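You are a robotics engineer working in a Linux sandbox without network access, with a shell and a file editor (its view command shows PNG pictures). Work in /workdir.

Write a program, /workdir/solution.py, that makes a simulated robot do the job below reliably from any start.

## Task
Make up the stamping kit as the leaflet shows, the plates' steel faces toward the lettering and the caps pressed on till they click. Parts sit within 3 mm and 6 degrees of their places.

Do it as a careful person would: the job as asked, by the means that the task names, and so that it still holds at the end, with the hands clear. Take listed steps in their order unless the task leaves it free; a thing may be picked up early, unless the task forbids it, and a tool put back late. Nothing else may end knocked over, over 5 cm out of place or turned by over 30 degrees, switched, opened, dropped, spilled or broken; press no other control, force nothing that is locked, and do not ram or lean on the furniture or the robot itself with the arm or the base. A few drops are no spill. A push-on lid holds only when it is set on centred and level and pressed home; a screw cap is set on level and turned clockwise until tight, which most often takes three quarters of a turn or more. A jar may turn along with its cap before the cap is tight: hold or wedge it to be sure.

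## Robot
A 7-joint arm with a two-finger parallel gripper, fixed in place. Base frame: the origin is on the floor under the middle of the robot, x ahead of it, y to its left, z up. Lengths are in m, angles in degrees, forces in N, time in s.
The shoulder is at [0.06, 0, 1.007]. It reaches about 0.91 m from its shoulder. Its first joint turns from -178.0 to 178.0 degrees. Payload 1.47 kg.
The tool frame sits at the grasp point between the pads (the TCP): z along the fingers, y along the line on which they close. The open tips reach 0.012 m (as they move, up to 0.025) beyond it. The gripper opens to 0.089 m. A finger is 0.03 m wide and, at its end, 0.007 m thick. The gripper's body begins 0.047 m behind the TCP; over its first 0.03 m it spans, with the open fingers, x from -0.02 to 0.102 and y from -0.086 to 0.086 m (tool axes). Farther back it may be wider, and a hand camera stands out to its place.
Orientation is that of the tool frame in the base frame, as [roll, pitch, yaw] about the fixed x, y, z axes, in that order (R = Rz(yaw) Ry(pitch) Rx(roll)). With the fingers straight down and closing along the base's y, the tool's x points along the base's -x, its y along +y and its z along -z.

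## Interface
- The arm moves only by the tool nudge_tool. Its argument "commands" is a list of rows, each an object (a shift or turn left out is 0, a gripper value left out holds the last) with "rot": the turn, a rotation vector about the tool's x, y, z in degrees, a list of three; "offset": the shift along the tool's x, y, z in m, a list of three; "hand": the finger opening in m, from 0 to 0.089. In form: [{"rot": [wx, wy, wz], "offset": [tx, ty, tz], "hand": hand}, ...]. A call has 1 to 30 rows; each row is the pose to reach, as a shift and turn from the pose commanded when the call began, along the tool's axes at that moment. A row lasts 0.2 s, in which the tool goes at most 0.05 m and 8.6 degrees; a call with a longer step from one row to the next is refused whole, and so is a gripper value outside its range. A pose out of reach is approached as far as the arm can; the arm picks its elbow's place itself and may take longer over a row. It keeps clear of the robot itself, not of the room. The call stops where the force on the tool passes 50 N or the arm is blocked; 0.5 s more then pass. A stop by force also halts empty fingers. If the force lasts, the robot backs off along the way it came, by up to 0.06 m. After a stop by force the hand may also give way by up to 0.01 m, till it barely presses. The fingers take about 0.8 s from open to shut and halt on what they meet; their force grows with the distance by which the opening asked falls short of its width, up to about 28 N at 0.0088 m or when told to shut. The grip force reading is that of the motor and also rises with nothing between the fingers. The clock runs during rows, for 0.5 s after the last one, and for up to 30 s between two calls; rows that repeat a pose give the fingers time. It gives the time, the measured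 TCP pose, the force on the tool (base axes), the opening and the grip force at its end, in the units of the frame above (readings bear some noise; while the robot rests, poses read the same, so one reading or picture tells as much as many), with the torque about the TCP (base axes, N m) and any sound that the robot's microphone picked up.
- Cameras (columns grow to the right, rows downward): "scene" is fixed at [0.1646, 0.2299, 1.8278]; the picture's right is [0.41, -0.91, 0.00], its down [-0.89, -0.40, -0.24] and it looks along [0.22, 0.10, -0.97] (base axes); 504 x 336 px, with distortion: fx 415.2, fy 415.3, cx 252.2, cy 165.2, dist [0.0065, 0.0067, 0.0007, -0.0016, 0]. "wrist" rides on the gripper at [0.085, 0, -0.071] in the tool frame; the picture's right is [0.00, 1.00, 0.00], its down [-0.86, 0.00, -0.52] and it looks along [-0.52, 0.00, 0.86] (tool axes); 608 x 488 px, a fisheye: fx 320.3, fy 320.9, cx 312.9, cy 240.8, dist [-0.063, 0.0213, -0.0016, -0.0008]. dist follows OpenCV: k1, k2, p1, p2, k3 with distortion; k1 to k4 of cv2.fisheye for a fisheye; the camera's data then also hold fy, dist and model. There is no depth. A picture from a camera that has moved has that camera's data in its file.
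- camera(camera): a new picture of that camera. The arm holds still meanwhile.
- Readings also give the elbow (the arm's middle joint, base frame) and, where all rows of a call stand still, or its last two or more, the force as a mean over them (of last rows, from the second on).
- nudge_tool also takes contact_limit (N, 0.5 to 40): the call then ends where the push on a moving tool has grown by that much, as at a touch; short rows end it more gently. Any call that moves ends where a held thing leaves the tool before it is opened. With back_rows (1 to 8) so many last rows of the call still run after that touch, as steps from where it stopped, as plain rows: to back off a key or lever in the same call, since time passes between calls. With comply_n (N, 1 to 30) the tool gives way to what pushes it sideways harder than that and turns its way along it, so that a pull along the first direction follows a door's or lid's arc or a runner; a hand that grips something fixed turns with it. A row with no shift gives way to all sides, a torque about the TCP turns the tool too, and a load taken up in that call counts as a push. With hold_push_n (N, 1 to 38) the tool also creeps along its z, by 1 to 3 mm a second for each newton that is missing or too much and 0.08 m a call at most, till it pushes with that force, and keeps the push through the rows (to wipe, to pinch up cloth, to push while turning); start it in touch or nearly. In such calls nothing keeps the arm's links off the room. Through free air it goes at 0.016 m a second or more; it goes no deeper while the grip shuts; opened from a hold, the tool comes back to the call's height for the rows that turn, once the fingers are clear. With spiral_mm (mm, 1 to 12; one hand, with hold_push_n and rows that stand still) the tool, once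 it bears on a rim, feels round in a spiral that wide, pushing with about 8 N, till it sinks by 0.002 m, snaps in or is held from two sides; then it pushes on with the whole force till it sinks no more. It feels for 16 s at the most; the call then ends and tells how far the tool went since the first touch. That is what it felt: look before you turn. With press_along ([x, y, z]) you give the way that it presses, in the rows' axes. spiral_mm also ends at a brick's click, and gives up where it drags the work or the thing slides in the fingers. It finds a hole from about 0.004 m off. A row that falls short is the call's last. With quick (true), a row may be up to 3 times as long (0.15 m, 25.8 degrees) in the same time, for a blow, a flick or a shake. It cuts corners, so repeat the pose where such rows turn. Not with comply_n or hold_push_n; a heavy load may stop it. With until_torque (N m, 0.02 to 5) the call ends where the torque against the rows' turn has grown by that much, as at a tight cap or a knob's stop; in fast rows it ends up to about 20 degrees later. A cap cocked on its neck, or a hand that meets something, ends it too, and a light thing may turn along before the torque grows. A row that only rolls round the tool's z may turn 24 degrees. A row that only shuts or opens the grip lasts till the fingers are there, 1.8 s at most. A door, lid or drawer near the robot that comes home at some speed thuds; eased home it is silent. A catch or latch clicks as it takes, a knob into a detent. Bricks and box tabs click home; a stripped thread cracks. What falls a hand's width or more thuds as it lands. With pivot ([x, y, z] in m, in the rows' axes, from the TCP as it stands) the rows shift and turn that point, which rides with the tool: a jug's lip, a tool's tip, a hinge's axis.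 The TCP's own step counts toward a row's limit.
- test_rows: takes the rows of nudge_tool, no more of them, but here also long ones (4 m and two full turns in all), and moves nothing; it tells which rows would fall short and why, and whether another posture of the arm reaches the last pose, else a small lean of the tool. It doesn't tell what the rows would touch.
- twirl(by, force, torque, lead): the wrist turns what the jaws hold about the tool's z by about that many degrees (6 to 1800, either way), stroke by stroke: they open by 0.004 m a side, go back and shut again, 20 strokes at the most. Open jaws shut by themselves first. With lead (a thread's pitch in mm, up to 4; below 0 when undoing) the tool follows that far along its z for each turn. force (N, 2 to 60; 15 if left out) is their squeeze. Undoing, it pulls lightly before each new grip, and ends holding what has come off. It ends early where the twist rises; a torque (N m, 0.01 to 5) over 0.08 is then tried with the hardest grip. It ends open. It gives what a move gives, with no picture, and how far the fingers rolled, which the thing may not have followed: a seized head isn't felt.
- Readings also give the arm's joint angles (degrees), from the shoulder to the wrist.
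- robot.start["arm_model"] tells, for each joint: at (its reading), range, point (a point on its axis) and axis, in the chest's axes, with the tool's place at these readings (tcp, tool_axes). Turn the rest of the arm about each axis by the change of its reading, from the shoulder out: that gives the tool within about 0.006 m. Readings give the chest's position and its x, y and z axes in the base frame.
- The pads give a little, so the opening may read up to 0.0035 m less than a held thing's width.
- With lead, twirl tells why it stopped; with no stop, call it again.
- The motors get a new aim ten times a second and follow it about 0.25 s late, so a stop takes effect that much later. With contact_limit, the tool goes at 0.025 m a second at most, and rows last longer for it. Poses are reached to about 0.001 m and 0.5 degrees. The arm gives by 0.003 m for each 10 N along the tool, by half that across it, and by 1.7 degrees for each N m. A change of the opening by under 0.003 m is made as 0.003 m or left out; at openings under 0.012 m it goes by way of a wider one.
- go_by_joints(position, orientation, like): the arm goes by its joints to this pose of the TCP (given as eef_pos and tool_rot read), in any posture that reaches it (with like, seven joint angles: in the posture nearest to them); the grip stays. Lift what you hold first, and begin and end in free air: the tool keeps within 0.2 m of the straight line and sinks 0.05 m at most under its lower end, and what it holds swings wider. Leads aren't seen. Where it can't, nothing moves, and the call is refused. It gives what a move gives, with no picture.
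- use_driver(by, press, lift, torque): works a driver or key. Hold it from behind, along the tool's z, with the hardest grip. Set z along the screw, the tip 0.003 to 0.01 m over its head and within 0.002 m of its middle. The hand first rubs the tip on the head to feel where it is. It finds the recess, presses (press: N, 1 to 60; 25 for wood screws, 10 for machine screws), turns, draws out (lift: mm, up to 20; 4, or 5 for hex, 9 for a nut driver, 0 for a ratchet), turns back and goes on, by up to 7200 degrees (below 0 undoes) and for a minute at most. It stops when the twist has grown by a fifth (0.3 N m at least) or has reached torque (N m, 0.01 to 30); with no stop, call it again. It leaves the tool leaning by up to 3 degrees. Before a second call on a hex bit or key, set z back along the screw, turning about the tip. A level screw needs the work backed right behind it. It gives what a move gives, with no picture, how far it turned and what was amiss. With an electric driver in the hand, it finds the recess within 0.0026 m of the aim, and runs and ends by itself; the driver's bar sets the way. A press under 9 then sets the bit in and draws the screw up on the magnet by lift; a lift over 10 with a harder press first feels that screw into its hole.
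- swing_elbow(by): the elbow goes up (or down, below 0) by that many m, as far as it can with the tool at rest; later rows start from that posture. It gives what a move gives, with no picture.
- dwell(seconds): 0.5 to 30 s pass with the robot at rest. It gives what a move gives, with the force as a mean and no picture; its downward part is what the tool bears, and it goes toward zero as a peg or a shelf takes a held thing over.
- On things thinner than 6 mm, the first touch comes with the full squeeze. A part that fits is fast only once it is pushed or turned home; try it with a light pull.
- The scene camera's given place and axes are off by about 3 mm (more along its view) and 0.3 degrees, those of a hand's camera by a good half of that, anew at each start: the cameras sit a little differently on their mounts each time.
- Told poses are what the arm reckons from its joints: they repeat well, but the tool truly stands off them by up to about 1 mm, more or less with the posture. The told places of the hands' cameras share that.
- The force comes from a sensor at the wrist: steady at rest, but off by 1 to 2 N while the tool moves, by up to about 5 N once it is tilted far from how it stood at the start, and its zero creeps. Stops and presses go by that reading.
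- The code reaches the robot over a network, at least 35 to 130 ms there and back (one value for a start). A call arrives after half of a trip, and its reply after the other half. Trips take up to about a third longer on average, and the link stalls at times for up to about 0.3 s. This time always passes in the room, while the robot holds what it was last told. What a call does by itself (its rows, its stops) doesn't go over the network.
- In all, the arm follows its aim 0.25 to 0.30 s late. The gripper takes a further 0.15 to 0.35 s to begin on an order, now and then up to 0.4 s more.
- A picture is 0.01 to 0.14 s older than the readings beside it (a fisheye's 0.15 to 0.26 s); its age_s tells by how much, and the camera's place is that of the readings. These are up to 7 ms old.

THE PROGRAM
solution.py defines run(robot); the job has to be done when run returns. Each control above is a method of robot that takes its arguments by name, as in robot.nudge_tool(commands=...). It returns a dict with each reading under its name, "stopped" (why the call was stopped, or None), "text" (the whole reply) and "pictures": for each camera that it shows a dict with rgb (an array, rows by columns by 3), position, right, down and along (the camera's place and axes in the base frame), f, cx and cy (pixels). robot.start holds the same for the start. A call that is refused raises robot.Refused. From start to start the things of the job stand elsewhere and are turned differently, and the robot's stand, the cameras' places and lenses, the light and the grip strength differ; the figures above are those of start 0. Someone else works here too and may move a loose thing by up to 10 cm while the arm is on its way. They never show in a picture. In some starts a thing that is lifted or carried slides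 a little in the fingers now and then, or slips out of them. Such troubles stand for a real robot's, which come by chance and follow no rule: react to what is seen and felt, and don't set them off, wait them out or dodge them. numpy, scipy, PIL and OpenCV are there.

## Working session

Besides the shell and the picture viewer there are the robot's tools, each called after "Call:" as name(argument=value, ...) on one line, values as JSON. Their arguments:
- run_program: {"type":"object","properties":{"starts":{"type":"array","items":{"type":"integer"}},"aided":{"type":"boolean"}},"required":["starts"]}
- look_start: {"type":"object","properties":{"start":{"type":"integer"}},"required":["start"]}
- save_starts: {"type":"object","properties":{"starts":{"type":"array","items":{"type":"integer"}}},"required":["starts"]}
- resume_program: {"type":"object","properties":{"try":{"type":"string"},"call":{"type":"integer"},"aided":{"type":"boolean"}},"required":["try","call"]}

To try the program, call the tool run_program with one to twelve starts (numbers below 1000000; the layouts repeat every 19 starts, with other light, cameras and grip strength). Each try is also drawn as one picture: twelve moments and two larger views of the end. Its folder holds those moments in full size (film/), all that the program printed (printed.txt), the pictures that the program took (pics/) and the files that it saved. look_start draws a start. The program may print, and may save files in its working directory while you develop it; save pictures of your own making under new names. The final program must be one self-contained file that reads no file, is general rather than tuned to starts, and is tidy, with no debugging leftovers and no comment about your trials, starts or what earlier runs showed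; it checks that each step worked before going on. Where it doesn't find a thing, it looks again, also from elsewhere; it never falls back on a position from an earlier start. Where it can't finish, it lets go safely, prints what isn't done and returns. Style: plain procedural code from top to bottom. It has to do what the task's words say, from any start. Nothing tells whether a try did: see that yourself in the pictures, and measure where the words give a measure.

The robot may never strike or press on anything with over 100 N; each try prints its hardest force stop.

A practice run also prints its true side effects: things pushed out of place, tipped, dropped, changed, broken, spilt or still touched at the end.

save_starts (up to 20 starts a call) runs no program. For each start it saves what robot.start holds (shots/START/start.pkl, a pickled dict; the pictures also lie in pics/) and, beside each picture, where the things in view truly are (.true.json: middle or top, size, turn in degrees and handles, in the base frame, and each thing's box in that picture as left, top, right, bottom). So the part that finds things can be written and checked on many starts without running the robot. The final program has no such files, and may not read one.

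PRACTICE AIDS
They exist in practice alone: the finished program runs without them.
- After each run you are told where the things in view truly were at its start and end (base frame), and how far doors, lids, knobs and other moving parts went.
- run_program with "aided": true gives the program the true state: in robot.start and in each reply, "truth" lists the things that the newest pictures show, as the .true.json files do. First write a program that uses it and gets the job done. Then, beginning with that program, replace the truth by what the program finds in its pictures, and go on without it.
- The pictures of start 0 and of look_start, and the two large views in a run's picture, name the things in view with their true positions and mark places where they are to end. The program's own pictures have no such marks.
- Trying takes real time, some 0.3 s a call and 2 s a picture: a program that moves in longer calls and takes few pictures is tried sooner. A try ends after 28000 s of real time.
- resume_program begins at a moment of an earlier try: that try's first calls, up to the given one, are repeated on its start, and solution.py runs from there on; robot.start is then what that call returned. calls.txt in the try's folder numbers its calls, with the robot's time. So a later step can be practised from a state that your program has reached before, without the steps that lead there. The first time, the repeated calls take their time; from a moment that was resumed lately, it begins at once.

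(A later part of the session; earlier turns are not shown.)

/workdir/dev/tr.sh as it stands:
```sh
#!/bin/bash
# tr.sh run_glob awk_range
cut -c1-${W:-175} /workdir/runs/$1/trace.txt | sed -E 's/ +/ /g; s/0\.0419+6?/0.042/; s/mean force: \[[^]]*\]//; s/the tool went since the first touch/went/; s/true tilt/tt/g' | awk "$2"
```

Call:
run_program(starts=[120,121,122,123,124,125], aided=true)

```text
start 120: the program ran to its end; ended at 2204 s after 1115 calls; force stops 0; side effects: none; picture: runs/024_start120/film.png
truly, at the start (base frame, m): stamping caddy middle [0.407, -0.14, 0.755], turned 117.0 degrees; teal stamper barrel middle [0.512, -0.424, 0.768], turned -94.0 degrees; silicone head middle [0.301, -0.386, 0.753], turned -81.0 degrees; purple stamper barrel middle [0.51, -0.479, 0.768], turned 97.0 degrees; silicone head middle [0.368, -0.43, 0.761], turned -90.0 degrees; pink stamper barrel middle [0.492, -0.37, 0.768], turned -90.0 degrees; silicone head middle [0.375, -0.496, 0.761], turned -128.0 degrees; white mini polish middle [0.322, 0.087, 0.777], turned -111.0 degrees; gold mini polish middle [0.249, 0.22, 0.754], turned -88.0 degrees; red mini polish middle [0.39, 0.081, 0.777], turned 11.0 degrees; green mini polish middle [0.345, 0.163, 0.777], turned -90.0 degrees; blue backed plate middle [0.462, 0.14, 0.785], turned -90.0 degrees; yellow backed plate middle [0.53, 0.14, 0.785], turned -90.0 degrees; red backed plate middle [0.496, 0.14, 0.785], turned -90.0 degrees; plain scraper middle [0.428, 0.14, 0.773], turned -90.0 degrees; stamper cap middle [0.432, -0.359, 0.762], turned 77.0 degrees
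truly, at the end (base frame, m): stamping caddy middle [0.407, -0.14, 0.755], turned 117.0 degrees; teal stamper barrel middle [0.512, -0.424, 0.768], turned -94.0 degrees; silicone head middle [0.301, -0.386, 0.753], turned -81.0 degrees; purple stamper barrel middle [0.51, -0.479, 0.768], turned 97.0 degrees; silicone head middle [0.368, -0.43, 0.761], turned -90.0 degrees; pink stamper barrel middle [0.492, -0.37, 0.768], turned -90.0 degrees; silicone head middle [0.375, -0.496, 0.761], turned -128.0 degrees; white mini polish middle [0.58, 0.088, 0.763], turned -144.0 degrees; gold mini polish middle [0.248, 0.222, 0.753], turned -88.0 degrees; red mini polish middle [0.292, 0.225, 0.753], turned 156.0 degrees; green mini polish middle [0.616, 0.093, 0.753], turned 141.0 degrees; blue backed plate middle [0.389, -0.235, 0.791], turned 118.0 degrees; yellow backed plate middle [0.417, -0.22, 0.791], turned 117.0 degrees; red backed plate middle [0.448, -0.215, 0.808], turned 117.0 degrees; plain scraper middle [0.531, -0.002, 0.763], turned -176.0 degrees; stamper cap middle [0.432, -0.359, 0.762], turned 77.0 degrees
S17 |13 DROP notravel noinsert S17 face(t34,c23) noconfirm |14 pp |15 DROP notravel noinsert S17 NOPLAN DRAG noexam S17 edge(t108,c76) STOP(8: the hel) HEARD(thud) notravel noinsert notravel aside S17 edge(t100,c69) noconfirm face(t90,c23) SLID[-6.  0.  6.] pp p noconfirm nopick swing S17 pp |16 DROP notravel noinsert S17 noexam S17 noexam S17 noexam S17 noexam FAILED REDO |15 S17 face(t17,c5) pp noconfirm noexam swing S17 face(t17,c5) pp noconfirm noexam S17 face(t17,c5) pp noconfirm noexam S16 S15
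VERDICT ['15:[-10.4   1.8  17. ]/18/0', '16:[ 156.7 -126.5  -16. ]/93/67'] worst 202.0
cpu 382 real 2350 sim 2204 calls 1116 pics 287

start 121: the program ran to its end; ended at 911 s after 492 calls; force stops 0; side effects: none; picture: runs/024_start121/film.png
truly, at the start (base frame, m): stamping caddy middle [0.494, -0.14, 0.755], turned -91.0 degrees; teal stamper barrel middle [0.56, -0.359, 0.768], turned 47.0 degrees; silicone head middle [0.361, -0.488, 0.753], turned 93.0 degrees; purple stamper barrel middle [0.506, -0.499, 0.768], turned -176.0 degrees; silicone head middle [0.424, -0.434, 0.761], turned -87.0 degrees; pink stamper barrel middle [0.425, -0.351, 0.768], turned -115.0 degrees; silicone head middle [0.427, -0.494, 0.761], turned -87.0 degrees; white mini polish middle [0.436, 0.087, 0.777], turned -12.0 degrees; gold mini polish middle [0.398, 0.287, 0.754], turned 177.0 degrees; red mini polish middle [0.378, -0.006, 0.753], turned -2.0 degrees; green mini polish middle [0.398, 0.166, 0.777], turned -93.0 degrees; blue backed plate middle [0.514, 0.138, 0.785], turned -93.0 degrees; yellow backed plate middle [0.582, 0.135, 0.785], turned -93.0 degrees; red backed plate middle [0.548, 0.136, 0.785], turned -93.0 degrees; plain scraper middle [0.48, 0.139, 0.773], turned -93.0 degrees; stamper cap middle [0.485, -0.345, 0.762], turned 67.0 degrees
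truly, at the end (base frame, m): stamping caddy middle [0.494, -0.14, 0.755], turned -91.0 degrees; teal stamper barrel middle [0.56, -0.359, 0.768], turned 47.0 degrees; silicone head middle [0.361, -0.488, 0.753], turned 93.0 degrees; purple stamper barrel middle [0.506, -0.499, 0.768], turned -176.0 degrees; silicone head middle [0.424, -0.434, 0.761], turned -87.0 degrees; pink stamper barrel middle [0.425, -0.351, 0.768], turned -115.0 degrees; silicone head middle [0.427, -0.494, 0.761], turned -87.0 degrees; white mini polish middle [0.435, 0.087, 0.777], turned -12.0 degrees; gold mini polish middle [0.398, 0.287, 0.754], turned 177.0 degrees; red mini polish middle [0.378, -0.006, 0.753], turned -2.0 degrees; green mini polish middle [0.398, 0.167, 0.777], turned -93.0 degrees; blue backed plate middle [0.556, -0.067, 0.791], turned -91.0 degrees; yellow backed plate middle [0.524, -0.066, 0.791], turned -91.0 degrees; red backed plate middle [0.491, -0.066, 0.791], turned -91.0 degrees; plain scraper middle [0.449, -0.05, 0.779], turned -91.0 degrees; stamper cap middle [0.485, -0.345, 0.762], turned 67.0 degrees
Not done: teal barrel, purple barrel, pink barrel, rose head, rose head, rose head, white cap, white cap, white cap, white polish, gold polish, red polish, green polish
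S17 |13 DROP nopick S17 |15 DROP notravel noinsert S17 NOPLAN DRAG NOPLAN DRAG NOPLAN DRAG edge(t86,c64) noconfirm face(t90,c14) noconfirm |16 DROP notravel noinsert S17 REDO |13
VERDICT ok worst 1.2
cpu 117 real 923 sim 911 calls 492 pics 103

start 122: the program ran to its end; ended at 788 s after 397 calls; force stops 0; side effects: none; picture: runs/024_start122/film.png
truly, at the start (base frame, m): stamping caddy middle [0.44, -0.095, 0.755], turned -90.0 degrees; teal stamper barrel middle [0.492, -0.38, 0.768], turned -90.0 degrees; silicone head middle [0.331, -0.287, 0.761], turned 139.0 degrees; purple stamper barrel middle [0.492, -0.44, 0.768], turned -90.0 degrees; silicone head middle [0.266, -0.384, 0.754], turned -100.0 degrees; pink stamper barrel middle [0.492, -0.32, 0.768], turned -90.0 degrees; silicone head middle [0.342, -0.453, 0.761], turned -40.0 degrees; white mini polish middle [0.323, 0.056, 0.769], turned 85.0 degrees; gold mini polish middle [0.405, 0.349, 0.754], turned -16.0 degrees; red mini polish middle [0.389, 0.145, 0.777], turned 97.0 degrees; green mini polish middle [0.34, 0.217, 0.777], turned -90.0 degrees; blue backed plate middle [0.457, 0.194, 0.785], turned -90.0 degrees; yellow backed plate middle [0.525, 0.193, 0.785], turned -90.0 degrees; red backed plate middle [0.491, 0.194, 0.785], turned -90.0 degrees; plain scraper middle [0.423, 0.194, 0.773], turned -90.0 degrees; stamper cap middle [0.43, -0.32, 0.762], turned -90.0 degrees
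truly, at the end (base frame, m): stamping caddy middle [0.44, -0.095, 0.755], turned -90.0 degrees; teal stamper barrel middle [0.492, -0.38, 0.768], turned -90.0 degrees; silicone head middle [0.331, -0.287, 0.761], turned 139.0 degrees; purple stamper barrel middle [0.492, -0.44, 0.768], turned -90.0 degrees; silicone head middle [0.266, -0.384, 0.754], turned -100.0 degrees; pink stamper barrel middle [0.492, -0.32, 0.768], turned -90.0 degrees; silicone head middle [0.342, -0.453, 0.761], turned -40.0 degrees; white mini polish middle [0.323, 0.056, 0.769], turned 85.0 degrees; gold mini polish middle [0.405, 0.349, 0.754], turned -16.0 degrees; red mini polish middle [0.388, 0.145, 0.777], turned 97.0 degrees; green mini polish middle [0.34, 0.217, 0.777], turned -90.0 degrees; blue backed plate middle [0.546, -0.02, 0.758], turned -90.0 degrees; yellow backed plate middle [0.559, 0.136, 0.755], turned -90.0 degrees; red backed plate middle [0.436, -0.02, 0.791], turned -90.0 degrees; plain scraper middle [0.441, 0.194, 0.763], turned -91.0 degrees; stamper cap middle [0.43, -0.32, 0.762], turned -90.0 degrees
Not done: teal barrel, purple barrel, pink barrel, rose head, rose head, rose head, white cap, white cap, white cap, white polish, gold polish, red polish, green polish, blue plate, gold plate, orange scraper
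S17 |13 DROP noinsert S17 NOPLAN NOPLAN DRAG NOPLAN DRAG NOPLAN DRAG FAILED |14 DROP notravel noinsert S17 NOPLAN NOPLAN DRAG NOPLAN DRAG NOPLAN DRAG FAILED |16 DROP p SLID[ 0. -1. 20.] pp pp p noinsert aside FAILED
VERDICT ['13:[  0.  46. -33.]/117/0', '14:[-156.   91.  -36.]/68/0', '16:[-199.    47.6  -16. ]/90/-1'] worst 205.2
cpu 105 real 819 sim 788 calls 397 pics 80

start 123: the program ran to its end; ended at 1113 s after 542 calls; force stops 0; side effects: none; picture: runs/024_start123/film.png
truly, at the start (base frame, m): stamping caddy middle [0.45, 0.264, 0.755], turned 34.0 degrees; teal stamper barrel middle [0.687, 0.15, 0.768], turned -45.0 degrees; silicone head middle [0.495, 0.052, 0.753], turned 35.0 degrees; purple stamper barrel middle [0.73, 0.107, 0.768], turned -45.0 degrees; silicone head middle [0.565, 0.053, 0.761], turned 132.0 degrees; pink stamper barrel middle [0.645, 0.192, 0.768], turned -45.0 degrees; silicone head middle [0.626, 0.028, 0.761], turned -126.0 degrees; white mini polish middle [0.225, 0.466, 0.777], turned 137.0 degrees; gold mini polish middle [0.135, 0.533, 0.777], turned -106.0 degrees; red mini polish middle [0.32, 0.418, 0.769], turned -62.0 degrees; green mini polish middle [0.163, 0.478, 0.777], turned -39.0 degrees; blue backed plate middle [0.255, 0.554, 0.785], turned -39.0 degrees; yellow backed plate middle [0.298, 0.606, 0.785], turned -39.0 degrees; red backed plate middle [0.277, 0.58, 0.785], turned -39.0 degrees; plain scraper middle [0.234, 0.527, 0.773], turned -39.0 degrees; stamper cap middle [0.573, 0.156, 0.762], turned 44.0 degrees
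truly, at the end (base frame, m): stamping caddy middle [0.45, 0.264, 0.755], turned 34.0 degrees; teal stamper barrel middle [0.687, 0.15, 0.768], turned -45.0 degrees; silicone head middle [0.495, 0.052, 0.753], turned 35.0 degrees; purple stamper barrel middle [0.73, 0.107, 0.768], turned -45.0 degrees; silicone head middle [0.565, 0.053, 0.761], turned 132.0 degrees; pink stamper barrel middle [0.645, 0.192, 0.768], turned -45.0 degrees; silicone head middle [0.626, 0.028, 0.761], turned -126.0 degrees; white mini polish middle [0.223, 0.464, 0.777], turned 136.0 degrees; gold mini polish middle [0.122, 0.529, 0.777], turned -108.0 degrees; red mini polish middle [0.32, 0.418, 0.769], turned -62.0 degrees; green mini polish middle [0.163, 0.478, 0.777], turned -39.0 degrees; blue backed plate middle [0.355, 0.271, 0.791], turned 34.0 degrees; yellow backed plate middle [0.373, 0.244, 0.791], turned 34.0 degrees; red backed plate middle [0.423, 0.446, 0.741], turned 131.0 degrees; plain scraper middle [0.402, 0.174, 0.779], turned 35.0 degrees; stamper cap middle [0.573, 0.156, 0.762], turned 44.0 degrees
Not done: teal barrel, purple barrel, pink barrel, rose head, rose head, rose head, white cap, white cap, white cap, white polish, gold polish, red polish, green polish, red plate
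S17 |15 DROP notravel noinsert S17 NOPLAN DRAG NOPLAN DRAG NOPLAN DRAG NOPLAN DRAG FAILED |16 DROP notravel noinsert S17 edge(t71,c37) DRAG edge(t66,c21) STOP(1: the hel) nopick S17 edge(t74,c24) noconfirm REDO |15 NOPLAN DRAG NOPLAN DRAG NOPLAN DRAG NOPLAN DRAG NOPLAN DRAG FAILED
VERDICT ['15:[154.4 170.3 -50. ]/90/97', '16:[-0.1 -1.2  0. ]/180/1'] worst 235.2
cpu 126 real 1028 sim 1113 calls 542 pics 112

start 124: the program ran to its end; ended at 900 s after 476 calls; force stops 0; side effects: none; picture: runs/024_start124/film.png
truly, at the start (base frame, m): stamping caddy middle [0.464, 0.334, 0.755], turned -135.0 degrees; teal stamper barrel middle [0.757, 0.163, 0.768], turned 128.0 degrees; silicone head middle [0.612, 0.117, 0.761], turned 177.0 degrees; purple stamper barrel middle [0.836, 0.099, 0.768], turned 82.0 degrees; silicone head middle [0.647, 0.069, 0.761], turned 85.0 degrees; pink stamper barrel middle [0.716, 0.192, 0.768], turned -45.0 degrees; silicone head middle [0.713, 0.02, 0.761], turned -45.0 degrees; white mini polish middle [0.267, 0.433, 0.777], turned -45.0 degrees; gold mini polish middle [0.217, 0.527, 0.777], turned -53.0 degrees; red mini polish middle [0.331, 0.341, 0.766], turned 70.0 degrees; green mini polish middle [0.235, 0.465, 0.777], turned -45.0 degrees; blue backed plate middle [0.334, 0.532, 0.785], turned -45.0 degrees; yellow backed plate middle [0.382, 0.58, 0.785], turned -45.0 degrees; red backed plate middle [0.358, 0.556, 0.785], turned -45.0 degrees; plain scraper middle [0.31, 0.508, 0.773], turned -45.0 degrees; stamper cap middle [0.672, 0.148, 0.762], turned -45.0 degrees
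truly, at the end (base frame, m): stamping caddy middle [0.464, 0.334, 0.755], turned -135.0 degrees; teal stamper barrel middle [0.757, 0.163, 0.768], turned 128.0 degrees; silicone head middle [0.612, 0.117, 0.761], turned 177.0 degrees; purple stamper barrel middle [0.836, 0.099, 0.768], turned 82.0 degrees; silicone head middle [0.647, 0.069, 0.761], turned 85.0 degrees; pink stamper barrel middle [0.716, 0.192, 0.768], turned -45.0 degrees; silicone head middle [0.713, 0.02, 0.761], turned -45.0 degrees; white mini polish middle [0.267, 0.432, 0.777], turned -45.0 degrees; gold mini polish middle [0.221, 0.528, 0.777], turned -53.0 degrees; red mini polish middle [0.332, 0.342, 0.766], turned 69.0 degrees; green mini polish middle [0.234, 0.465, 0.777], turned -45.0 degrees; blue backed plate middle [0.559, 0.344, 0.791], turned -135.0 degrees; yellow backed plate middle [0.537, 0.367, 0.791], turned -135.0 degrees; red backed plate middle [0.514, 0.39, 0.791], turned -135.0 degrees; plain scraper middle [0.495, 0.43, 0.779], turned 46.0 degrees; stamper cap middle [0.672, 0.148, 0.762], turned -45.0 degrees
Not done: teal barrel, purple barrel, pink barrel, rose head, rose head, rose head, white cap, white cap, white cap, white polish, gold polish, red polish, green polish
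S17 |13 noconfirm |14 noconfirm |15 STOP(5: the hel) nopick S17 |16 DROP notravel noinsert S17 edge(t89,c60) DRAG noexam S17 edge(t90,c54) STOP(1: the hel) nopick S17 edge(t89,c39) p noconfirm REDO
VERDICT ['16:[0.2 0.6 0. ]/180/-179'] worst 0.8
cpu 113 real 899 sim 900 calls 476 pics 109

start 125: the program ran to its end; ended at 1029 s after 509 calls; force stops 0; side effects: none; picture: runs/024_start125/film.png
truly, at the start (base frame, m): stamping caddy middle [0.465, -0.096, 0.755], turned -7.0 degrees; teal stamper barrel middle [0.542, -0.43, 0.768], turned -90.0 degrees; silicone head middle [0.415, -0.345, 0.761], turned -136.0 degrees; purple stamper barrel middle [0.57, -0.519, 0.768], turned -74.0 degrees; silicone head middle [0.333, -0.438, 0.753], turned 3.0 degrees; pink stamper barrel middle [0.553, -0.381, 0.768], turned 5.0 degrees; silicone head middle [0.418, -0.49, 0.761], turned -90.0 degrees; white mini polish middle [0.394, 0.057, 0.777], turned -39.0 degrees; gold mini polish middle [0.417, 0.207, 0.777], turned 139.0 degrees; red mini polish middle [0.497, 0.007, 0.754], turned -122.0 degrees; green mini polish middle [0.396, 0.149, 0.777], turned -80.0 degrees; blue backed plate middle [0.515, 0.146, 0.785], turned -80.0 degrees; yellow backed plate middle [0.582, 0.158, 0.785], turned -80.0 degrees; red backed plate middle [0.549, 0.152, 0.785], turned -80.0 degrees; plain scraper middle [0.482, 0.14, 0.773], turned -80.0 degrees; stamper cap middle [0.496, -0.337, 0.762], turned 99.0 degrees
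truly, at the end (base frame, m): stamping caddy middle [0.465, -0.096, 0.755], turned -7.0 degrees; teal stamper barrel middle [0.542, -0.43, 0.768], turned -90.0 degrees; silicone head middle [0.415, -0.345, 0.761], turned -136.0 degrees; purple stamper barrel middle [0.57, -0.519, 0.768], turned -74.0 degrees; silicone head middle [0.333, -0.438, 0.753], turned 3.0 degrees; pink stamper barrel middle [0.553, -0.381, 0.768], turned 5.0 degrees; silicone head middle [0.418, -0.49, 0.761], turned -90.0 degrees; white mini polish middle [0.394, 0.057, 0.777], turned -39.0 degrees; gold mini polish middle [0.417, 0.207, 0.777], turned 139.0 degrees; red mini polish middle [0.493, 0.0, 0.753], turned -120.0 degrees; green mini polish middle [0.396, 0.149, 0.777], turned -80.0 degrees; blue backed plate middle [0.399, -0.028, 0.791], turned -7.0 degrees; yellow backed plate middle [0.394, -0.06, 0.791], turned -7.0 degrees; red backed plate middle [0.391, -0.09, 0.791], turned -7.0 degrees; plain scraper middle [0.442, 0.078, 0.749], turned 88.0 degrees; stamper cap middle [0.496, -0.337, 0.762], turned 99.0 degrees
Not done: teal barrel, purple barrel, pink barrel, rose head, rose head, rose head, white cap, white cap, white cap, white polish, gold polish, red polish, green polish, orange scraper
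S17 |13 DROP notravel noinsert S17 face(t48,c17) pp noconfirm p noconfirm |15 SLID[-0. -1.  7.] p |16 HEARD(thud) DROP notravel noinsert S17 edge(t79,c34) DRAG NOPLAN DRAG NOPLAN DRAG NOPLAN DRAG FAILED REDO |16 NOPLAN DRAG NOPLAN DRAG NOPLAN DRAG NOPLAN DRAG NOPLAN DRAG FAILED
VERDICT ['16:[ 46.  216.5 -30. ]/90/95'] worst 223.3
cpu 120 real 1026 sim 1029 calls 509 pics 101
```

```bash
cd /workdir && W=170 dev/tr.sh 024_start123 '/step 15/,/step 16/' | head -32; echo; W=170 dev/tr.sh 024_start125 '/step 16/,/inspect/' | head -40
```

```text
 206.2 === step 15 ('plate', 'red') call 107
 223.5 examine True red plate [0.277 0.580 0.785] tilt 0 m 0.84 n 131 | err [ 0.1 -0. 0.1] tt 0 dyaw -0
 223.5 plan 1.5 ('head -39 tilt 0', 'open 0.018 w 0.003', False, 'head 34 tilt 0')
 238.3 drift [-0.1 0.2 -0. ]
 246.7 pick True gap 0.0028 red plate [0.277 0.580 0.825] tilt 0 m 0.84 n 131 | err [-1.3 -0.4 -0.4] tt 0 dyaw -0
 249.6 DROPPED [356. 474.3 951.2]
 253.8 travel failed [0.397, 0.208, 0.874] head 34 tilt 0 [0.356, 0.474, 0.951]
 253.8 insert False
 313.2 SURVEY True mount [ 0.5 0.1 -2.8 -2.9 2.8 0.4] caddy m 0.72 err [ 0.3 -0.5 -0. ] dyaw 0.4 leaflet 0.92 mats 2 heaps 1 parts 15 set 2
 348.0 examine True red plate [0.475 0.466 0.742] tilt 90 m 0.75 n 288 | err [0.4 0.2 0.9] tt 90 dyaw 0
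 348.0 plan inf ('head 131 tilt 90', 'open 0.018 w 0.003', False, 'head 34 tilt 0')
 348.0 drag 5 head 180 tilt 0 [-55.4 -23. 0. ]
 362.8 call 179 {'contact_limit': 3} z 0.7677 F [0.1, 0.3, 0.7] touch
 387.6 examine True red plate [0.422 0.444 0.742] tilt 90 m 0.73 n 312 | err [0.4 0.4 0.6] tt 90 dyaw 0
 387.6 plan inf ('head 131 tilt 90', 'open 0.018 w 0.003', False, 'head 34 tilt 0')
 387.6 drag 4 head 90 tilt 0 [-11.1 16.6 0. ]
 404.0 call 197 {'contact_limit': 3} z 0.7677 F [0.1, -0.3, 0.7] touch
 429.7 examine True red plate [0.413 0.462 0.742] tilt 90 m 0.65 n 312 | err [0.8 0.6 0.6] tt 90 dyaw 0
 429.7 plan inf ('head 131 tilt 90', 'open 0.018 w 0.003', False, 'head 34 tilt 0')
 429.7 drag 3 head 90 tilt 0 [ 7.7 -18.5 0. ]
 442.4 call 215 {'contact_limit': 3} z 0.7677 F [0.2, -0.3, 0.7] touch
 468.3 examine True red plate [0.420 0.445 0.742] tilt 90 m 0.63 n 312 | err [0.2 0.1 0.8] tt 90 dyaw 0
 468.3 plan inf ('head 131 tilt 90', 'open 0.018 w 0.003', False, 'head 34 tilt 0')
 468.3 drag 4 head 60 tilt 0 [-11.1 16.6 0. ]
 482.0 call 233 {'contact_limit': 3} z 0.7677 F [0.2, -0.5, 0.9] touch
 484.9 === step 16 ('scraper', 'orange') call 235
 917.3 === step 15 ('plate', 'red') call 453
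 936.9 examine True red plate [0.411 0.462 0.742] tilt 90 m 0.60 n 312 | err [0.3 0. 0.6] tt 90 dyaw 0
 936.9 plan inf ('head 131 tilt 90', 'open 0.018 w 0.003', False, 'head 35 tilt 0')
 936.9 drag 7 head 90 tilt 0 [ 11.1 -16.6 0. ]
 949.9 call 467 {'contact_limit': 3} z 0.7678 F [0.0, -0.2, 1.3] touch
 975.7 examine True red plate [0.423 0.446 0.742] tilt 90 m 0.65 n 312 | err [0. 0.2 0.6] tt 90 dyaw 0

 530.5 === step 16 ('scraper', 'orange') call 285
 557.1 examine True orange scraper [0.481 0.140 0.773] tilt 6 m 0.96 n 124 | err [ 0.9 -0.3 -0.2] tt 5 dyaw -0
 557.1 plan 6.5 ('head -80 tilt 6', 'open 0.017 w 0.002', False, 'head -7 tilt 0')
 565.2 drift [-0. 0.1 0. ]
 573.3 pick True gap 0.002 orange scraper [0.481 0.140 0.813] tilt 6 m 0.96 n 124 | err [ 0.5 -0.5 -0.1] tt 6 dyaw -1
 576.9 call 307 {} z 0.9270 F [0.0, 0.0, -0.2] thud heard: thud
 576.9 DROPPED [455.4 -9.7 927. ]
 581.1 travel failed [0.37, -0.143, 0.851] head -7 tilt 0 [0.455, -0.01, 0.927]
 581.1 insert False
 641.0 SURVEY True mount [ 2.3 -0.2 -5.3 -2.1 1.5 0.6] caddy m 0.66 err [ 0.4 0.2 -0.2] dyaw -0.2 leaflet 0.88 mats 2 heaps 1 parts 14 set 3
 641.0 rose head [0.333 -0.440 0.753] tilt 13 m 0.62 n 112 | err [ 0.4 -2.2 -0.5] tt 180
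 641.0 white polish [0.394 0.059 0.747] tilt 180 m 0.77 n 143 | err [ -0.2 1.7 -30.4] tt 0
 675.1 examine True orange scraper [0.453 0.083 0.758] tilt 79 m 0.77 n 208 | err [ 0.7 -0.6 -0.3] tt 79 dyaw 179
 675.1 plan 34.1 ('head -10 tilt 47', 'open 0.089 w 0.080', False, 'head 83 tilt 32')
 675.1 drag 131 head 90 tilt 0 [-22.2 33.3 0. ]
 684.2 call 358 {'contact_limit': 3} z 0.7843 F [0.6, -0.1, 1.3] touch
 705.9 examine True orange scraper [0.449 0.091 0.758] tilt 78 m 0.80 n 204 | err [ 0.8 -0.4 0.6] tt 79 dyaw -180
 705.9 plan inf ('head -102 tilt 78', 'open 0.017 w 0.002', False, 'head -7 tilt 0')
 705.9 drag 135 head 90 tilt 0 [-11.1 16.6 0. ]
 724.0 call 375 {'contact_limit': 3} z 0.7836 F [0.1, -0.3, 1.5] touch
 749.6 examine True orange scraper [0.445 0.097 0.757] tilt 78 m 0.79 n 193 | err [ 0.2 -0.8 -0.1] tt 78 dyaw 180
 749.6 plan inf ('head -97 tilt 78', 'open 0.017 w 0.002', False, 'head -7 tilt 0')
 749.6 drag 131 head 90 tilt 0 [-11.1 16.6 0. ]
 760.7 call 392 {'contact_limit': 3} z 0.7829 F [-0.3, -0.5, 2.5] touch
 786.0 examine True orange scraper [0.443 0.103 0.756] tilt 77 m 0.88 n 188 | err [ 0.3 0.7 -0. ] tt 78 dyaw -180
 786.0 plan inf ('head -95 tilt 77', 'open 0.017 w 0.002', False, 'head -7 tilt 0')
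 786.0 drag 133 head 90 tilt 0 [ -3.9 -19.6 0. ]
 798.6 call 409 {'contact_limit': 3} z 0.7829 F [-0.3, -0.5, 1.9] touch
 824.7 inspect 3
 824.7 === step 16 ('scraper', 'orange') call 423
 846.6 examine True orange scraper [0.442 0.094 0.749] tilt 90 m 0.82 n 156 | err [0.2 0.1 0. ] tt 90 dyaw 180
 846.6 plan inf ('head -93 tilt 90', 'open 0.017 w 0.002', False, 'head -7 tilt 0')
 846.6 drag 136 head 90 tilt 0 [ -0. -20. 0.]
 858.3 call 436 {'contact_limit': 3} z 0.7746 F [0.1, -0.2, 1.2] touch
 881.7 examine True orange scraper [0.443 0.076 0.749] tilt 89 m 0.82 n 180 | err [ 0.4 -0.5 0.2] tt 90 dyaw -180
 881.7 plan inf ('head -93 tilt 89', 'open 0.017 w 0.002', False, 'head -7 tilt 0')
 881.7 drag 136 head -60 tilt 0 [-3.9 19.6 0. ]
 893.8 call 453 {'contact_limit': 3} z 0.7746 F [-0.8, -0.3, 4.4] touch
 915.0 examine True orange scraper [0.441 0.095 0.749] tilt 89 m 0.82 n 168 | err [ 0.6 -0.3 0.3] tt 90 dyaw 179
 915.0 plan inf ('head -93 tilt 89', 'open 0.017 w 0.002', False, 'head -7 tilt 0')
```

```bash
cd /workdir && W=170 dev/tr.sh 024_start121 '/step 15/,/step 16/' | grep -v "call " | head -24; echo; W=170 dev/tr.sh 024_start122 '/step 13/,/inspect/' | grep -v "touch$" | head -70
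```

```text
 307.3 examine True red plate [0.548 0.136 0.785] tilt 0 m 0.83 n 131 | err [-0. -0.1 0.1] tt 0 dyaw -0
 307.3 plan 1.6 ('head 87 tilt 0', 'open 0.018 w 0.003', False, 'head 89 tilt 0')
 314.3 drift [-0. 0.1 -0. ]
 321.9 pick True gap 0.0028 red plate [0.548 0.135 0.825] tilt 1 m 0.83 n 131 | err [-0.7 0.1 -0.1] tt 0 dyaw -0
 324.0 DROPPED [476.8 1.7 891.2]
 328.0 travel failed [0.48, -0.065, 0.874] head 89 tilt 0 [0.477, 0.002, 0.891]
 328.0 insert False
 389.9 SURVEY True mount [-0.1 -0.1 -3.4 -2. 1.3 -3.4] caddy m 0.68 err [ 0.1 -0. -0.1] dyaw 0.1 leaflet 0.82 mats 2 heaps 1 parts 15 set 2
 389.9 rose head [0.361 -0.489 0.756] tilt 24 m 0.65 n 111 | err [-0.1 -0.8 2.6] tt 90
 421.9 examine True red plate [0.501 0.064 0.769] tilt 93 m 0.65 n 301 | err [-0.9 -0.6 0.6] tt 92 dyaw -0
 421.9 plan inf ('head -126 tilt 93', 'open 0.018 w 0.003', False, 'head -91 tilt 0')
 421.9 drag 199 head -60 tilt 0 [ 14.1 -14.1 0. ]
 466.5 examine True red plate [0.516 0.050 0.768] tilt 92 m 0.61 n 303 | err [ 0. -0.5 -1. ] tt 92 dyaw 0
 466.5 plan inf ('head -127 tilt 92', 'open 0.018 w 0.003', False, 'head -91 tilt 0')
 466.5 drag 173 head -30 tilt 0 [-14.1 -14.1 0. ]
 503.6 examine True red plate [0.503 0.036 0.769] tilt 87 m 0.64 n 299 | err [-0.4 -1.1 0.3] tt 93 dyaw 180
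 503.6 plan inf ('head 53 tilt 87', 'open 0.018 w 0.003', False, 'head -91 tilt 0')
 503.6 drag 198 head -30 tilt 0 [-20. 0. 0.]
 545.7 examine True red plate [0.483 0.037 0.770] tilt 86 m 0.62 n 289 | err [-0.4 -0.5 0.9] tt 93 dyaw 180
 545.7 plan 64.2 ('head 56 tilt 41', 'open 0.089 w 0.074', False, 'head -1 tilt 45')
 553.8 drift [-0.1 -0.2 0. ]
 566.0 pick True gap 0.074 red plate [0.482 0.036 0.809] tilt 86 m 0.62 n 289 | err [-0.8 -0.4 -1.2] tt 93 dyaw -179
 572.8 aim True caddy m 0.63 err [ 1.2 0.3 -1. ] dyaw 0.3 held red plate [0.480 -0.065 0.860] tilt 90 m 0.62 n 289 | err [-0.6 -0.5 -0.6] tt 90 dyaw -46
 578.0 feel [0.7 0. 0.7]

 63.6 === step 13 ('plate', 'blue') call 42
 94.7 examine True blue plate [0.456 0.194 0.785] tilt 0 m 0.83 n 129 | err [-0.8 0.1 -0.2] tt 0 dyaw -0
 94.7 plan 2.2 ('head 90 tilt 0', 'open 0.018 w 0.003', False, 'head 90 tilt 0')
 102.5 drift [-0. -0.1 -0. ]
 110.4 pick True gap 0.0029 blue plate [0.456 0.194 0.825] tilt 0 m 0.83 n 129 | err [ 0.2 -0.3 -0.4] tt 0 dyaw -0
 114.6 aim True caddy m 0.76 err [ 0.4 -0.6 0.3] dyaw 0.1 held blue plate [0.489 -0.020 0.834] tilt 0 m 0.83 n 129 | err [ 0.2 0.2 -0.1] tt 0 dyaw 0
 119.9 feel [0. 0. 0.2]
 121.2 DROPPED [499.2 -19.8 870.7]
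 126.3 insert False
 181.9 SURVEY True mount [ 0.7 0.4 -4.6 1.2 2. -0.2] caddy m 0.78 err [-0.3 0.5 -0.5] dyaw -0.1 leaflet 0.79 mats 2 heaps 1 parts 17 set 0
 181.9 blue plate [0.605 -0.018 0.759] tilt 103 m 0.68 n 316 | err [58.6 1.6 1.3] tt 117 dyaw 1
 181.9 orange scraper [0.422 0.194 0.779] tilt 0 m 0.57 n 204 | err [-1.2 -0.1 6.3] tt 0 dyaw -0
 224.5 examine True blue plate [0.605 -0.019 0.758] tilt 104 m 0.74 n 133 | err [59.3 0.6 -0.1] tt 117 dyaw -180
 224.5 plan inf ('head 90 tilt 104', 'open 0.018 w 0.003', False, 'head -90 tilt 0')
 256.5 examine True blue plate [0.605 -0.020 0.758] tilt 103 m 0.65 n 132 | err [59.5 0.5 -0.3] tt 117 dyaw -180
 256.5 plan inf ('head 90 tilt 103', 'open 0.018 w 0.003', False, 'head -90 tilt 0')
 256.5 drag inf head 0 tilt 0 [0. 0. 0.]
 289.1 examine True blue plate [0.605 -0.020 0.758] tilt 104 m 0.74 n 133 | err [59.4 0.2 -0. ] tt 117 dyaw -180
 289.1 plan inf ('head 90 tilt 104', 'open 0.018 w 0.003', False, 'head -90 tilt 0')
 289.1 drag inf head 0 tilt 0 [0. 0. 0.]
 321.7 examine True blue plate [0.605 -0.020 0.758] tilt 104 m 0.73 n 133 | err [59.2 0.2 -0. ] tt 117 dyaw -180
 321.7 plan inf ('head 90 tilt 104', 'open 0.018 w 0.003', False, 'head -90 tilt 0')
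 321.7 drag inf head 0 tilt 0 [0. 0. 0.]
 321.7 === step 14 ('plate', 'gold') call 148
 335.8 examine True gold plate [0.524 0.194 0.785] tilt 1 m 0.87 n 128 | err [-1.4 0.9 -0.3] tt 0 dyaw -0
 335.8 plan 2.1 ('head 90 tilt 1', 'open 0.018 w 0.003', False, 'head 90 tilt 0')
 343.4 drift [ 0.2 -0.2 -0. ]
 351.3 pick True gap 0.0029 gold plate [0.524 0.193 0.824] tilt 1 m 0.87 n 128 | err [ 0.2 -0.6 0.3] tt 1 dyaw -0
 352.8 DROPPED [523. 166.3 923.1]
 356.8 travel failed [0.457, -0.019, 0.875] head 90 tilt 0 [0.523, 0.167, 0.923]
 356.8 insert False
 414.3 SURVEY True mount [ 0.6 0.3 -4.6 1.2 2.6 -1.1] caddy m 0.80 err [-0.3 0.3 -0.4] dyaw 0.0 leaflet 0.82 mats 2 heaps 1 parts 17 set 0
 414.3 orange scraper [0.422 0.194 0.782] tilt 2 m 0.62 n 204 | err [-0.9 -0.1 9.3] tt 0 dyaw -0
 414.3 rose head [0.265 -0.384 0.754] tilt 0 m 0.65 n 130 | err [-0.8 -0.2 0.1] tt 90
 460.9 examine True gold plate [0.564 0.196 0.755] tilt 68 m 0.75 n 312 | err [0. 0.4 0.6] tt 70 dyaw -0
 460.9 plan inf ('head -90 tilt 68', 'open 0.018 w 0.003', False, 'head -90 tilt 0')
 487.4 examine True gold plate [0.564 0.196 0.755] tilt 68 m 0.73 n 312 | err [0.2 0.3 0.7] tt 70 dyaw -0
 487.4 plan inf ('head -90 tilt 68', 'open 0.018 w 0.003', False, 'head -90 tilt 0')
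 487.4 drag 324 head 90 tilt 0 [-11.7 -58.8 0. ]
 529.9 examine True gold plate [0.559 0.137 0.755] tilt 68 m 0.80 n 280 | err [-0.5 1.1 0.2] tt 68 dyaw -0
 529.9 plan inf ('head -90 tilt 68', 'open 0.018 w 0.003', False, 'head -90 tilt 0')
 529.9 drag 264 head 90 tilt 0 [-7.7 18.5 0. ]
 570.4 examine True gold plate [0.559 0.155 0.756] tilt 67 m 0.89 n 298 | err [-0.4 0.4 0.5] tt 68 dyaw -0
 570.4 plan inf ('head -90 tilt 67', 'open 0.018 w 0.003', False, 'head -90 tilt 0')
 570.4 drag 269 head 90 tilt 0 [ -7.7 -18.5 0. ]
 583.4 === step 15 ('plate', 'red') call 265
 596.7 examine True red plate [0.490 0.194 0.785] tilt 0 m 0.85 n 130 | err [-0.8 -0.1 -0.3] tt 0 dyaw -0
 596.7 plan 0.9 ('head 90 tilt 0', 'open 0.018 w 0.003', False, 'head 90 tilt 0')
 603.6 drift [ 0. -0. -0.]
 611.2 pick True gap 0.0029 red plate [0.490 0.194 0.825] tilt 0 m 0.85 n 130 | err [-0. -0.2 0.4] tt 0 dyaw 0
 615.1 aim True caddy m 0.74 err [0.2 0. 0.4] dyaw -0.0 held red plate [0.425 -0.020 0.834] tilt 0 m 0.85 n 130 | err [-0. -0.2 0.6] tt 0 dyaw -0
 620.5 feel [ 0. -0. -0.2]
 633.9 confirm red plate [0.436 -0.020 0.791] tilt 0 m 0.74 n 97 | err [ 0.1 -0.4 -0.4] tt 0 dyaw -0
 633.9 insert True
 633.9 === step 16 ('scraper', 'orange') call 298
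 647.5 examine True orange scraper [0.422 0.194 0.773] tilt 0 m 0.92 n 82 | err [-1. 0. -0.4] tt 0 dyaw -0
 647.5 plan 5.6 ('head 90 tilt 0', 'open 0.017 w 0.002', False, 'head 90 tilt 0')
 656.5 drift [ 0. -0. 0.]
 664.2 pick True gap 0.0022 orange scraper [0.422 0.194 0.812] tilt 0 m 0.92 n 82 | err [ 0. -0.7 0.8] tt 0 dyaw -0
 668.1 aim True caddy m 0.62 err [ 0.4 -0.7 0.4] dyaw -0.0 held orange scraper [0.383 -0.006 0.823] tilt 0 m 0.92 n 82 | err [0.4 0. 0.4] tt 0 dyaw 0
 673.5 DROPPED [383.3 -5.1 841.9]
 677.8 feel [-0. 0. -0.1]
 683.3 call 327 {'hold_push_n': 4.5} z 0.8420 F [0.7, -0.6, 4.0] 
 686.8 aim True caddy m 0.49 err [0.1 0.1 0.4] dyaw -0.1 held orange scraper [0.382 -0.005 0.823] tilt 0 m 0.92 n 82 | err [ -0. 1.2 -19.8] tt 4 dyaw 0
 690.4 feel [ 0. 0.1 19.8]
 699.3 call 339 {'hold_push_n': 4.5} z 0.8418 F [0.4, -0.4, 4.7] 
 702.8 aim True caddy m 0.63 err [0.3 0.1 0.4] dyaw -0.1 held orange scraper [0.382 -0.005 0.822] tilt 0 m 0.92 n 82 | err [0.3 2.1 0.6] tt 4 dyaw 0
 708.1 feel [ 0. -0. -0.]
 717.9 call 352 {'hold_push_n': 4.5} z 0.8417 F [0.2, 1.3, 5.6] 
 721.3 aim True caddy m 0.64 err [0.1 0.1 0.4] dyaw -0.1 held orange scraper [0.382 -0.004 0.823] tilt 0 m 0.92 n 82 | err [-0.1 2.5 0.2] tt 5 dyaw -0
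```

```bash
cd /workdir && sed -n 1,25p dev/survtest.py | cut -c1-220; cat dev/flatplan.py | cut -c1-260; W=150 dev/tr.sh 024_start120 '/step 15/,/inspect/' | grep -v "touch$" | grep -v "^ *[0-9.]* [a-z]* [a-z]* \[" | head -64
```

```text
exec(open('/workdir/dev/lib.py').read())
def surveys():
    """yields name, views-raw(list), truth, base world(set etc)"""
    for d in sorted(glob.glob('/workdir/runs/00[78]_*')):
        L=pickle.load(open(d+'/log.pkl','rb'))
        yield d.split('/')[-1],[r for tag,r in L if tag=='survey'][:8],[],L[-2][1],None
    for d in sorted(glob.glob('/workdir/runs/0[1-9][1-9]_*')+glob.glob('/workdir/runs/0[2-9]0_*')):
        try: L=pickle.load(open(d+'/log.pkl','rb'))
        except Exception: continue
        far,near,n=[],[],0
        for c,r in L:
            if c=='world':
                yield d.split('/')[-1]+'#%d'%n,far,near,(near or far)[-1]['truth'],r
                far,near,n=[],[],n+1
            elif c.endswith('survey'): far.append(r)
            elif c.endswith('survey/look_closely'): near.append(r)
def setup(name,far,W):
    s=int(name.split('start')[1].split('#')[0]); world.clear(); arm.clear()
    read_arm_model(pickle.load(open('/workdir/shots/%d/start.pkl'%(s%19),'rb'))); arm.update(held=None,gap=WIDE)
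    world.update(table=0.74, set={}, parts=[], rack=[], mats=[], heaps=[], doubts=[], shunned=[], surveys=0)
    return s
if __name__=='__main__':
    n=0
    for name,far,near,T,W in surveys():
        print(name,len(far),len(near),len(T),W and len(W['set']),[t['name'] for t in T if kc(t)[0] not in SEATING] if n<2 else ''); n+=1
import os; os.environ['OMP_NUM_THREADS']=os.environ['OPENBLAS_NUM_THREADS']='1'
exec(open('/workdir/dev/survtest.py').read().split("if __name__")[0])
cv2.setNumThreads(1)
import re,multiprocessing as mp
def one(a):
    name,far,near,T,W=a
    setup(name,far,W); world.update(W); world["rack"]=[block([*r["p"][:2],world["table"]+MAT+.007],turn("z",bearing(r["R"][:,0])),RACK) for r in W["rack"]]; world["doubts"]=[]; world['parts']=[]; t0=time.process_time()
    V=[mk(r) for r in far+near[:3]]; blank_leaflet(V); out=[]
    for k in range(13): world['set'][k]=seat_of(k)
    for k in range(13,17):
        if k in world['set']: continue
        p=find_flat(V,*KIT[k][:2]); t=true_near(T,p)
        if np.linalg.norm(p['p']-t['centre'])>.02: continue
        if t['tilt']<7 and abs(t['centre'][2]-.748-p['size'][2]/2)<.002: p=dict(truepart(t),match=1)
        above=min(foot(p)-world['table']-np.array([0,MAT,.022,.03]),key=abs); p['p'][2]-=above*(abs(above)<.004)
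        world['parts'].append(p)
    for k in range(13,17):
        c=[p for p in world['parts'] if name_of(p)==KIT[k][:2]]
        if not c: continue
        part=c[0]; o='  %d'%k
        for it in range(4):
            t0=time.process_time(); cost,g,p,R=plan_flat(part,k); o+=' | t%.0f c%.0f %.0fs'%(tilt(part),cost,time.process_time()-t0)
            if cost==np.inf: break
            o+=' %.0f>%.0f o%.0f w%.0f %s'%(angle(g[1][:,2],-UP),angle(R[:,2],-UP),g[2]*1e3,g[3]*1e3,'slot' if p is None else 'mat')
            M=R@g[1].T
            if p is None:
                st=np.round(world['caddy']['R'].T@M@part['R']); e=seat_of(k,st); part.update(p=e['p'],R=e['R'])
                if abs(st[2,2])>.5: o+=' at %s'%(((g[0]+TIP*g[1][:,2]-c0)@R0*1e3).round() if it==0 and 0 else ''); break
            else: part['p']=p+M@(part['p']-g[0]); part['R']=M@part['R']
        out.append(o); forget(part); world['set'][k]=seat_of(k)
    return name+'\n'+'\n'.join(out)
jobs=(a for a in surveys() if re.search(sys.argv[1],a[0]) and '#' in a[0])
with mp.Pool(2) as P:
    for o in P.imap(one,jobs):
        if o: print(o,flush=True)
 324.4 === step 15 ('plate', 'red') call 174
 353.4 examine True red plate [0.499 0.140 0.785] tilt 7 m 0.88 n 195 | err [-0.1 -0.3 -0.4] tt 6 dyaw 0
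 353.4 plan 1.5 ('head 90 tilt 7', 'open 0.018 w 0.003', False, 'head -63 tilt 0')
 368.2 drift [-0. -0. -0.]
 376.4 pick True gap 0.0032 red plate [0.500 0.140 0.824] tilt 7 m 0.88 n 195 | err [-1. -1.2 1. ] tt 5 dyaw 0
 381.0 DROPPED [ 481.6 -146.1 892.5]
 385.5 insert False
 437.6 SURVEY True mount [-1.8 -1.1 -1.5 -1.8 2.9 -1.3] caddy m 0.52 err [-0.3 -0.7 -0.4] dyaw 0.3 leaflet 0.81 mats 2 heaps 1 parts 15 set 2
 469.0 examine True red plate [0.502 -0.138 0.791] tilt 84 m 0.65 n 86 | err [ 0.1 -0.2 0.5] tt 84 dyaw 0
 469.0 plan inf ('head 159 tilt 84', 'open 0.018 w 0.003', False, 'head 117 tilt 0')
 469.0 drag 127 head -30 tilt 0 [ 31.2 -156.9 0. ]
 513.1 examine False red plate [0.533 -0.295 0.791] tilt 84 m 0.65 n 86 | err [ 20.3 -103.1 8.5] tt 106 dyaw -20
 570.0 SURVEY True mount [-1.8 -1.1 -1.5 -1.8 2.9 -1.3] caddy m 0.42 err [-0.3 -0.8 -0.4] dyaw 0.3 leaflet 0.80 mats 2 heaps 1 parts 15 set 2
 606.0 examine True red plate [0.513 -0.192 0.786] tilt 108 m 0.66 n 187 | err [ 0. -0.3 2.8] tt 106 dyaw 1
 606.0 plan 75.8 ('head -7 tilt 24', 'open 0.089 w 0.074', False, 'head -153 tilt 70')
 613.0 drift [ 0. -0.1 -0. ]
 625.6 pick True gap 0.074 red plate [0.513 -0.193 0.826] tilt 108 m 0.66 n 187 | err [ 0.4 -0.3 -2.6] tt 106 dyaw -0
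 627.7 call 319 {} z 0.8894 F [-0.2, 0.3, -1.0] thud heard: thud stopped in row 8: the held thing left the tool; the commanded pose is now the mea
 627.7 insert False
 629.5 put_down held False red plate [0.513 -0.192 0.786] tilt 108 m 0.66 n 187 | err [ -5.9 -13.4 -2.2] tt 99 dyaw 34
 685.6 SURVEY True mount [-1.8 -1.1 -1.5 -1.8 2.9 -1.3] caddy m 0.44 err [-0.4 -0.7 -0.4] dyaw 0.3 leaflet 0.80 mats 2 heaps 1 parts 15 set 2
 714.1 examine True red plate [0.519 -0.179 0.789] tilt 100 m 0.77 n 220 | err [-0.5 0. 0.6] tt 99 dyaw 0
 714.1 plan 68.8 ('head -37 tilt 13', 'open 0.089 w 0.074', False, 'head -153 tilt 70')
 723.8 drift [-0.1 -0.1 -0. ]
 736.6 pick True gap 0.074 red plate [0.518 -0.178 0.828] tilt 100 m 0.77 n 220 | err [-0.2 0.6 -1.7] tt 99 dyaw -0
 745.5 aim True caddy m 0.44 err [ 0.6 -0.4 -0.5] dyaw 0.3 held red plate [0.455 -0.200 0.860] tilt 90 m 0.77 n 220 | err [-0. -0.1 -2.3] true til
 750.9 feel [1.1 0. 0.4]
 761.6 confirm None
 761.6 insert True
 784.9 examine True red plate [0.440 -0.209 0.824] tilt 90 m 0.56 n 238 | err [-1. -0.8 8. ] tt 90 dyaw -1
 784.9 plan 22.9 ('head -69 tilt 45', 'open 0.018 w 0.003', False, 'head 117 tilt 45')
 798.0 drift [-0. 0.2 -0. ]
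 806.1 pick True gap 0.0027 red plate [0.440 -0.209 0.864] tilt 90 m 0.56 n 238 | err [ 5.8 0.6 -5.9] tt 90 dyaw 1
 816.2 aim True caddy m 0.44 err [ 0. -0.6 0.6] dyaw 0.3 held red plate [0.456 -0.200 0.835] tilt 0 m 0.56 n 238 | err [ 6.1 -0.4 -6.1] tt
 820.2 feel [11.2 -0. 11.1]
 829.8 call 428 {'hold_push_n': 4.5} z 0.8658 F [-0.7, -0.2, 1.7] 
 832.0 call 429 {'hold_push_n': 4.5} z 0.8618 F [-0.5, 0.3, 2.7] 
 834.2 call 430 {'hold_push_n': 4.5} z 0.8618 F [-0.9, 0.5, 3.1] 
 838.6 confirm None
 838.6 insert True
 857.9 examine True red plate [0.442 -0.207 0.794] tilt 4 m 0.30 n 173 | err [-11. 19.8 -7.1] tt 11 dyaw 4
 857.9 plan 7.3 ('head -59 tilt 4', 'open 0.012 w 0.003', False, 'head -63 tilt 0')
 867.4 drift None
 867.4 pick False gap 0.0121 red plate [0.442 -0.207 0.794] tilt 4 m 0.30 n 173 | err [-11. 19.8 -7.1] tt 11 dyaw 4
 890.5 swing_to True
 927.2 SURVEY True mount [-1.8 -1.1 -1.5 -1.8 2.9 -1.3] caddy m 0.44 err [-0.2 -0.7 -0.4] dyaw 0.4 leaflet 0.80 mats 2 heaps 1 parts 15 set 2
 960.7 examine True red plate [0.452 -0.228 0.801] tilt 11 m 0.73 n 221 | err [-0.8 -0.7 -0.2] tt 11 dyaw -0
 960.7 plan 9.0 ('head -62 tilt 6', 'open 0.018 w 0.003', False, 'head -63 tilt 10')
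 966.8 drift [-0. 0. -0.]
 974.9 pick True gap 0.0027 red plate [0.452 -0.227 0.840] tilt 11 m 0.73 n 221 | err [ 0.3 0. -0.5] tt 11 dyaw -0
 978.0 aim True caddy m 0.40 err [0.9 0.4 0.3] dyaw 0.4 held red plate [0.455 -0.201 0.836] tilt 0 m 0.73 n 221 | err [0.5 0.5 0.2] tt 1 dya
 981.4 feel [ 3.9 0. 21.2]
 991.0 call 516 {'hold_push_n': 4.5} z 0.8641 F [-0.7, -0.3, 1.6] 
 993.3 call 517 {'hold_push_n': 4.5} z 0.8605 F [-0.4, -0.2, 3.4] 
 997.6 confirm red plate [0.447 -0.204 0.791] tilt 0 m 0.61 n 97 | err [ -4.3 8.8 -17.4] tt 17 dyaw 0
 997.6 insert True
 997.6 === step 16 ('scraper', 'orange') call 521
1020.0 examine True orange scraper [0.509 -0.046 0.791] tilt 13 m 0.94 n 100 | err [-0. -0.1 -2.3] tt 13 dyaw 180
1020.0 plan 29.7 ('head -12 tilt 13', 'open 0.017 w 0.002', False, 'head 117 tilt 0')
1029.8 drift [-0. 0. 0.]
1037.9 pick True gap 0.002 orange scraper [0.508 -0.046 0.831] tilt 13 m 0.94 n 100 | err [-0.3 0.5 3.2] tt 12 dyaw 180
1040.7 DROPPED [499.5 -78.8 916.2]
1044.8 insert False
1098.1 SURVEY True mount [-1.8 -1.1 -1.5 -1.8 2.9 -1.3] caddy m 0.45 err [-0.2 -1. -0.4] dyaw 0.4 leaflet 0.81 mats 2 heaps 1 parts 14 set 3
```

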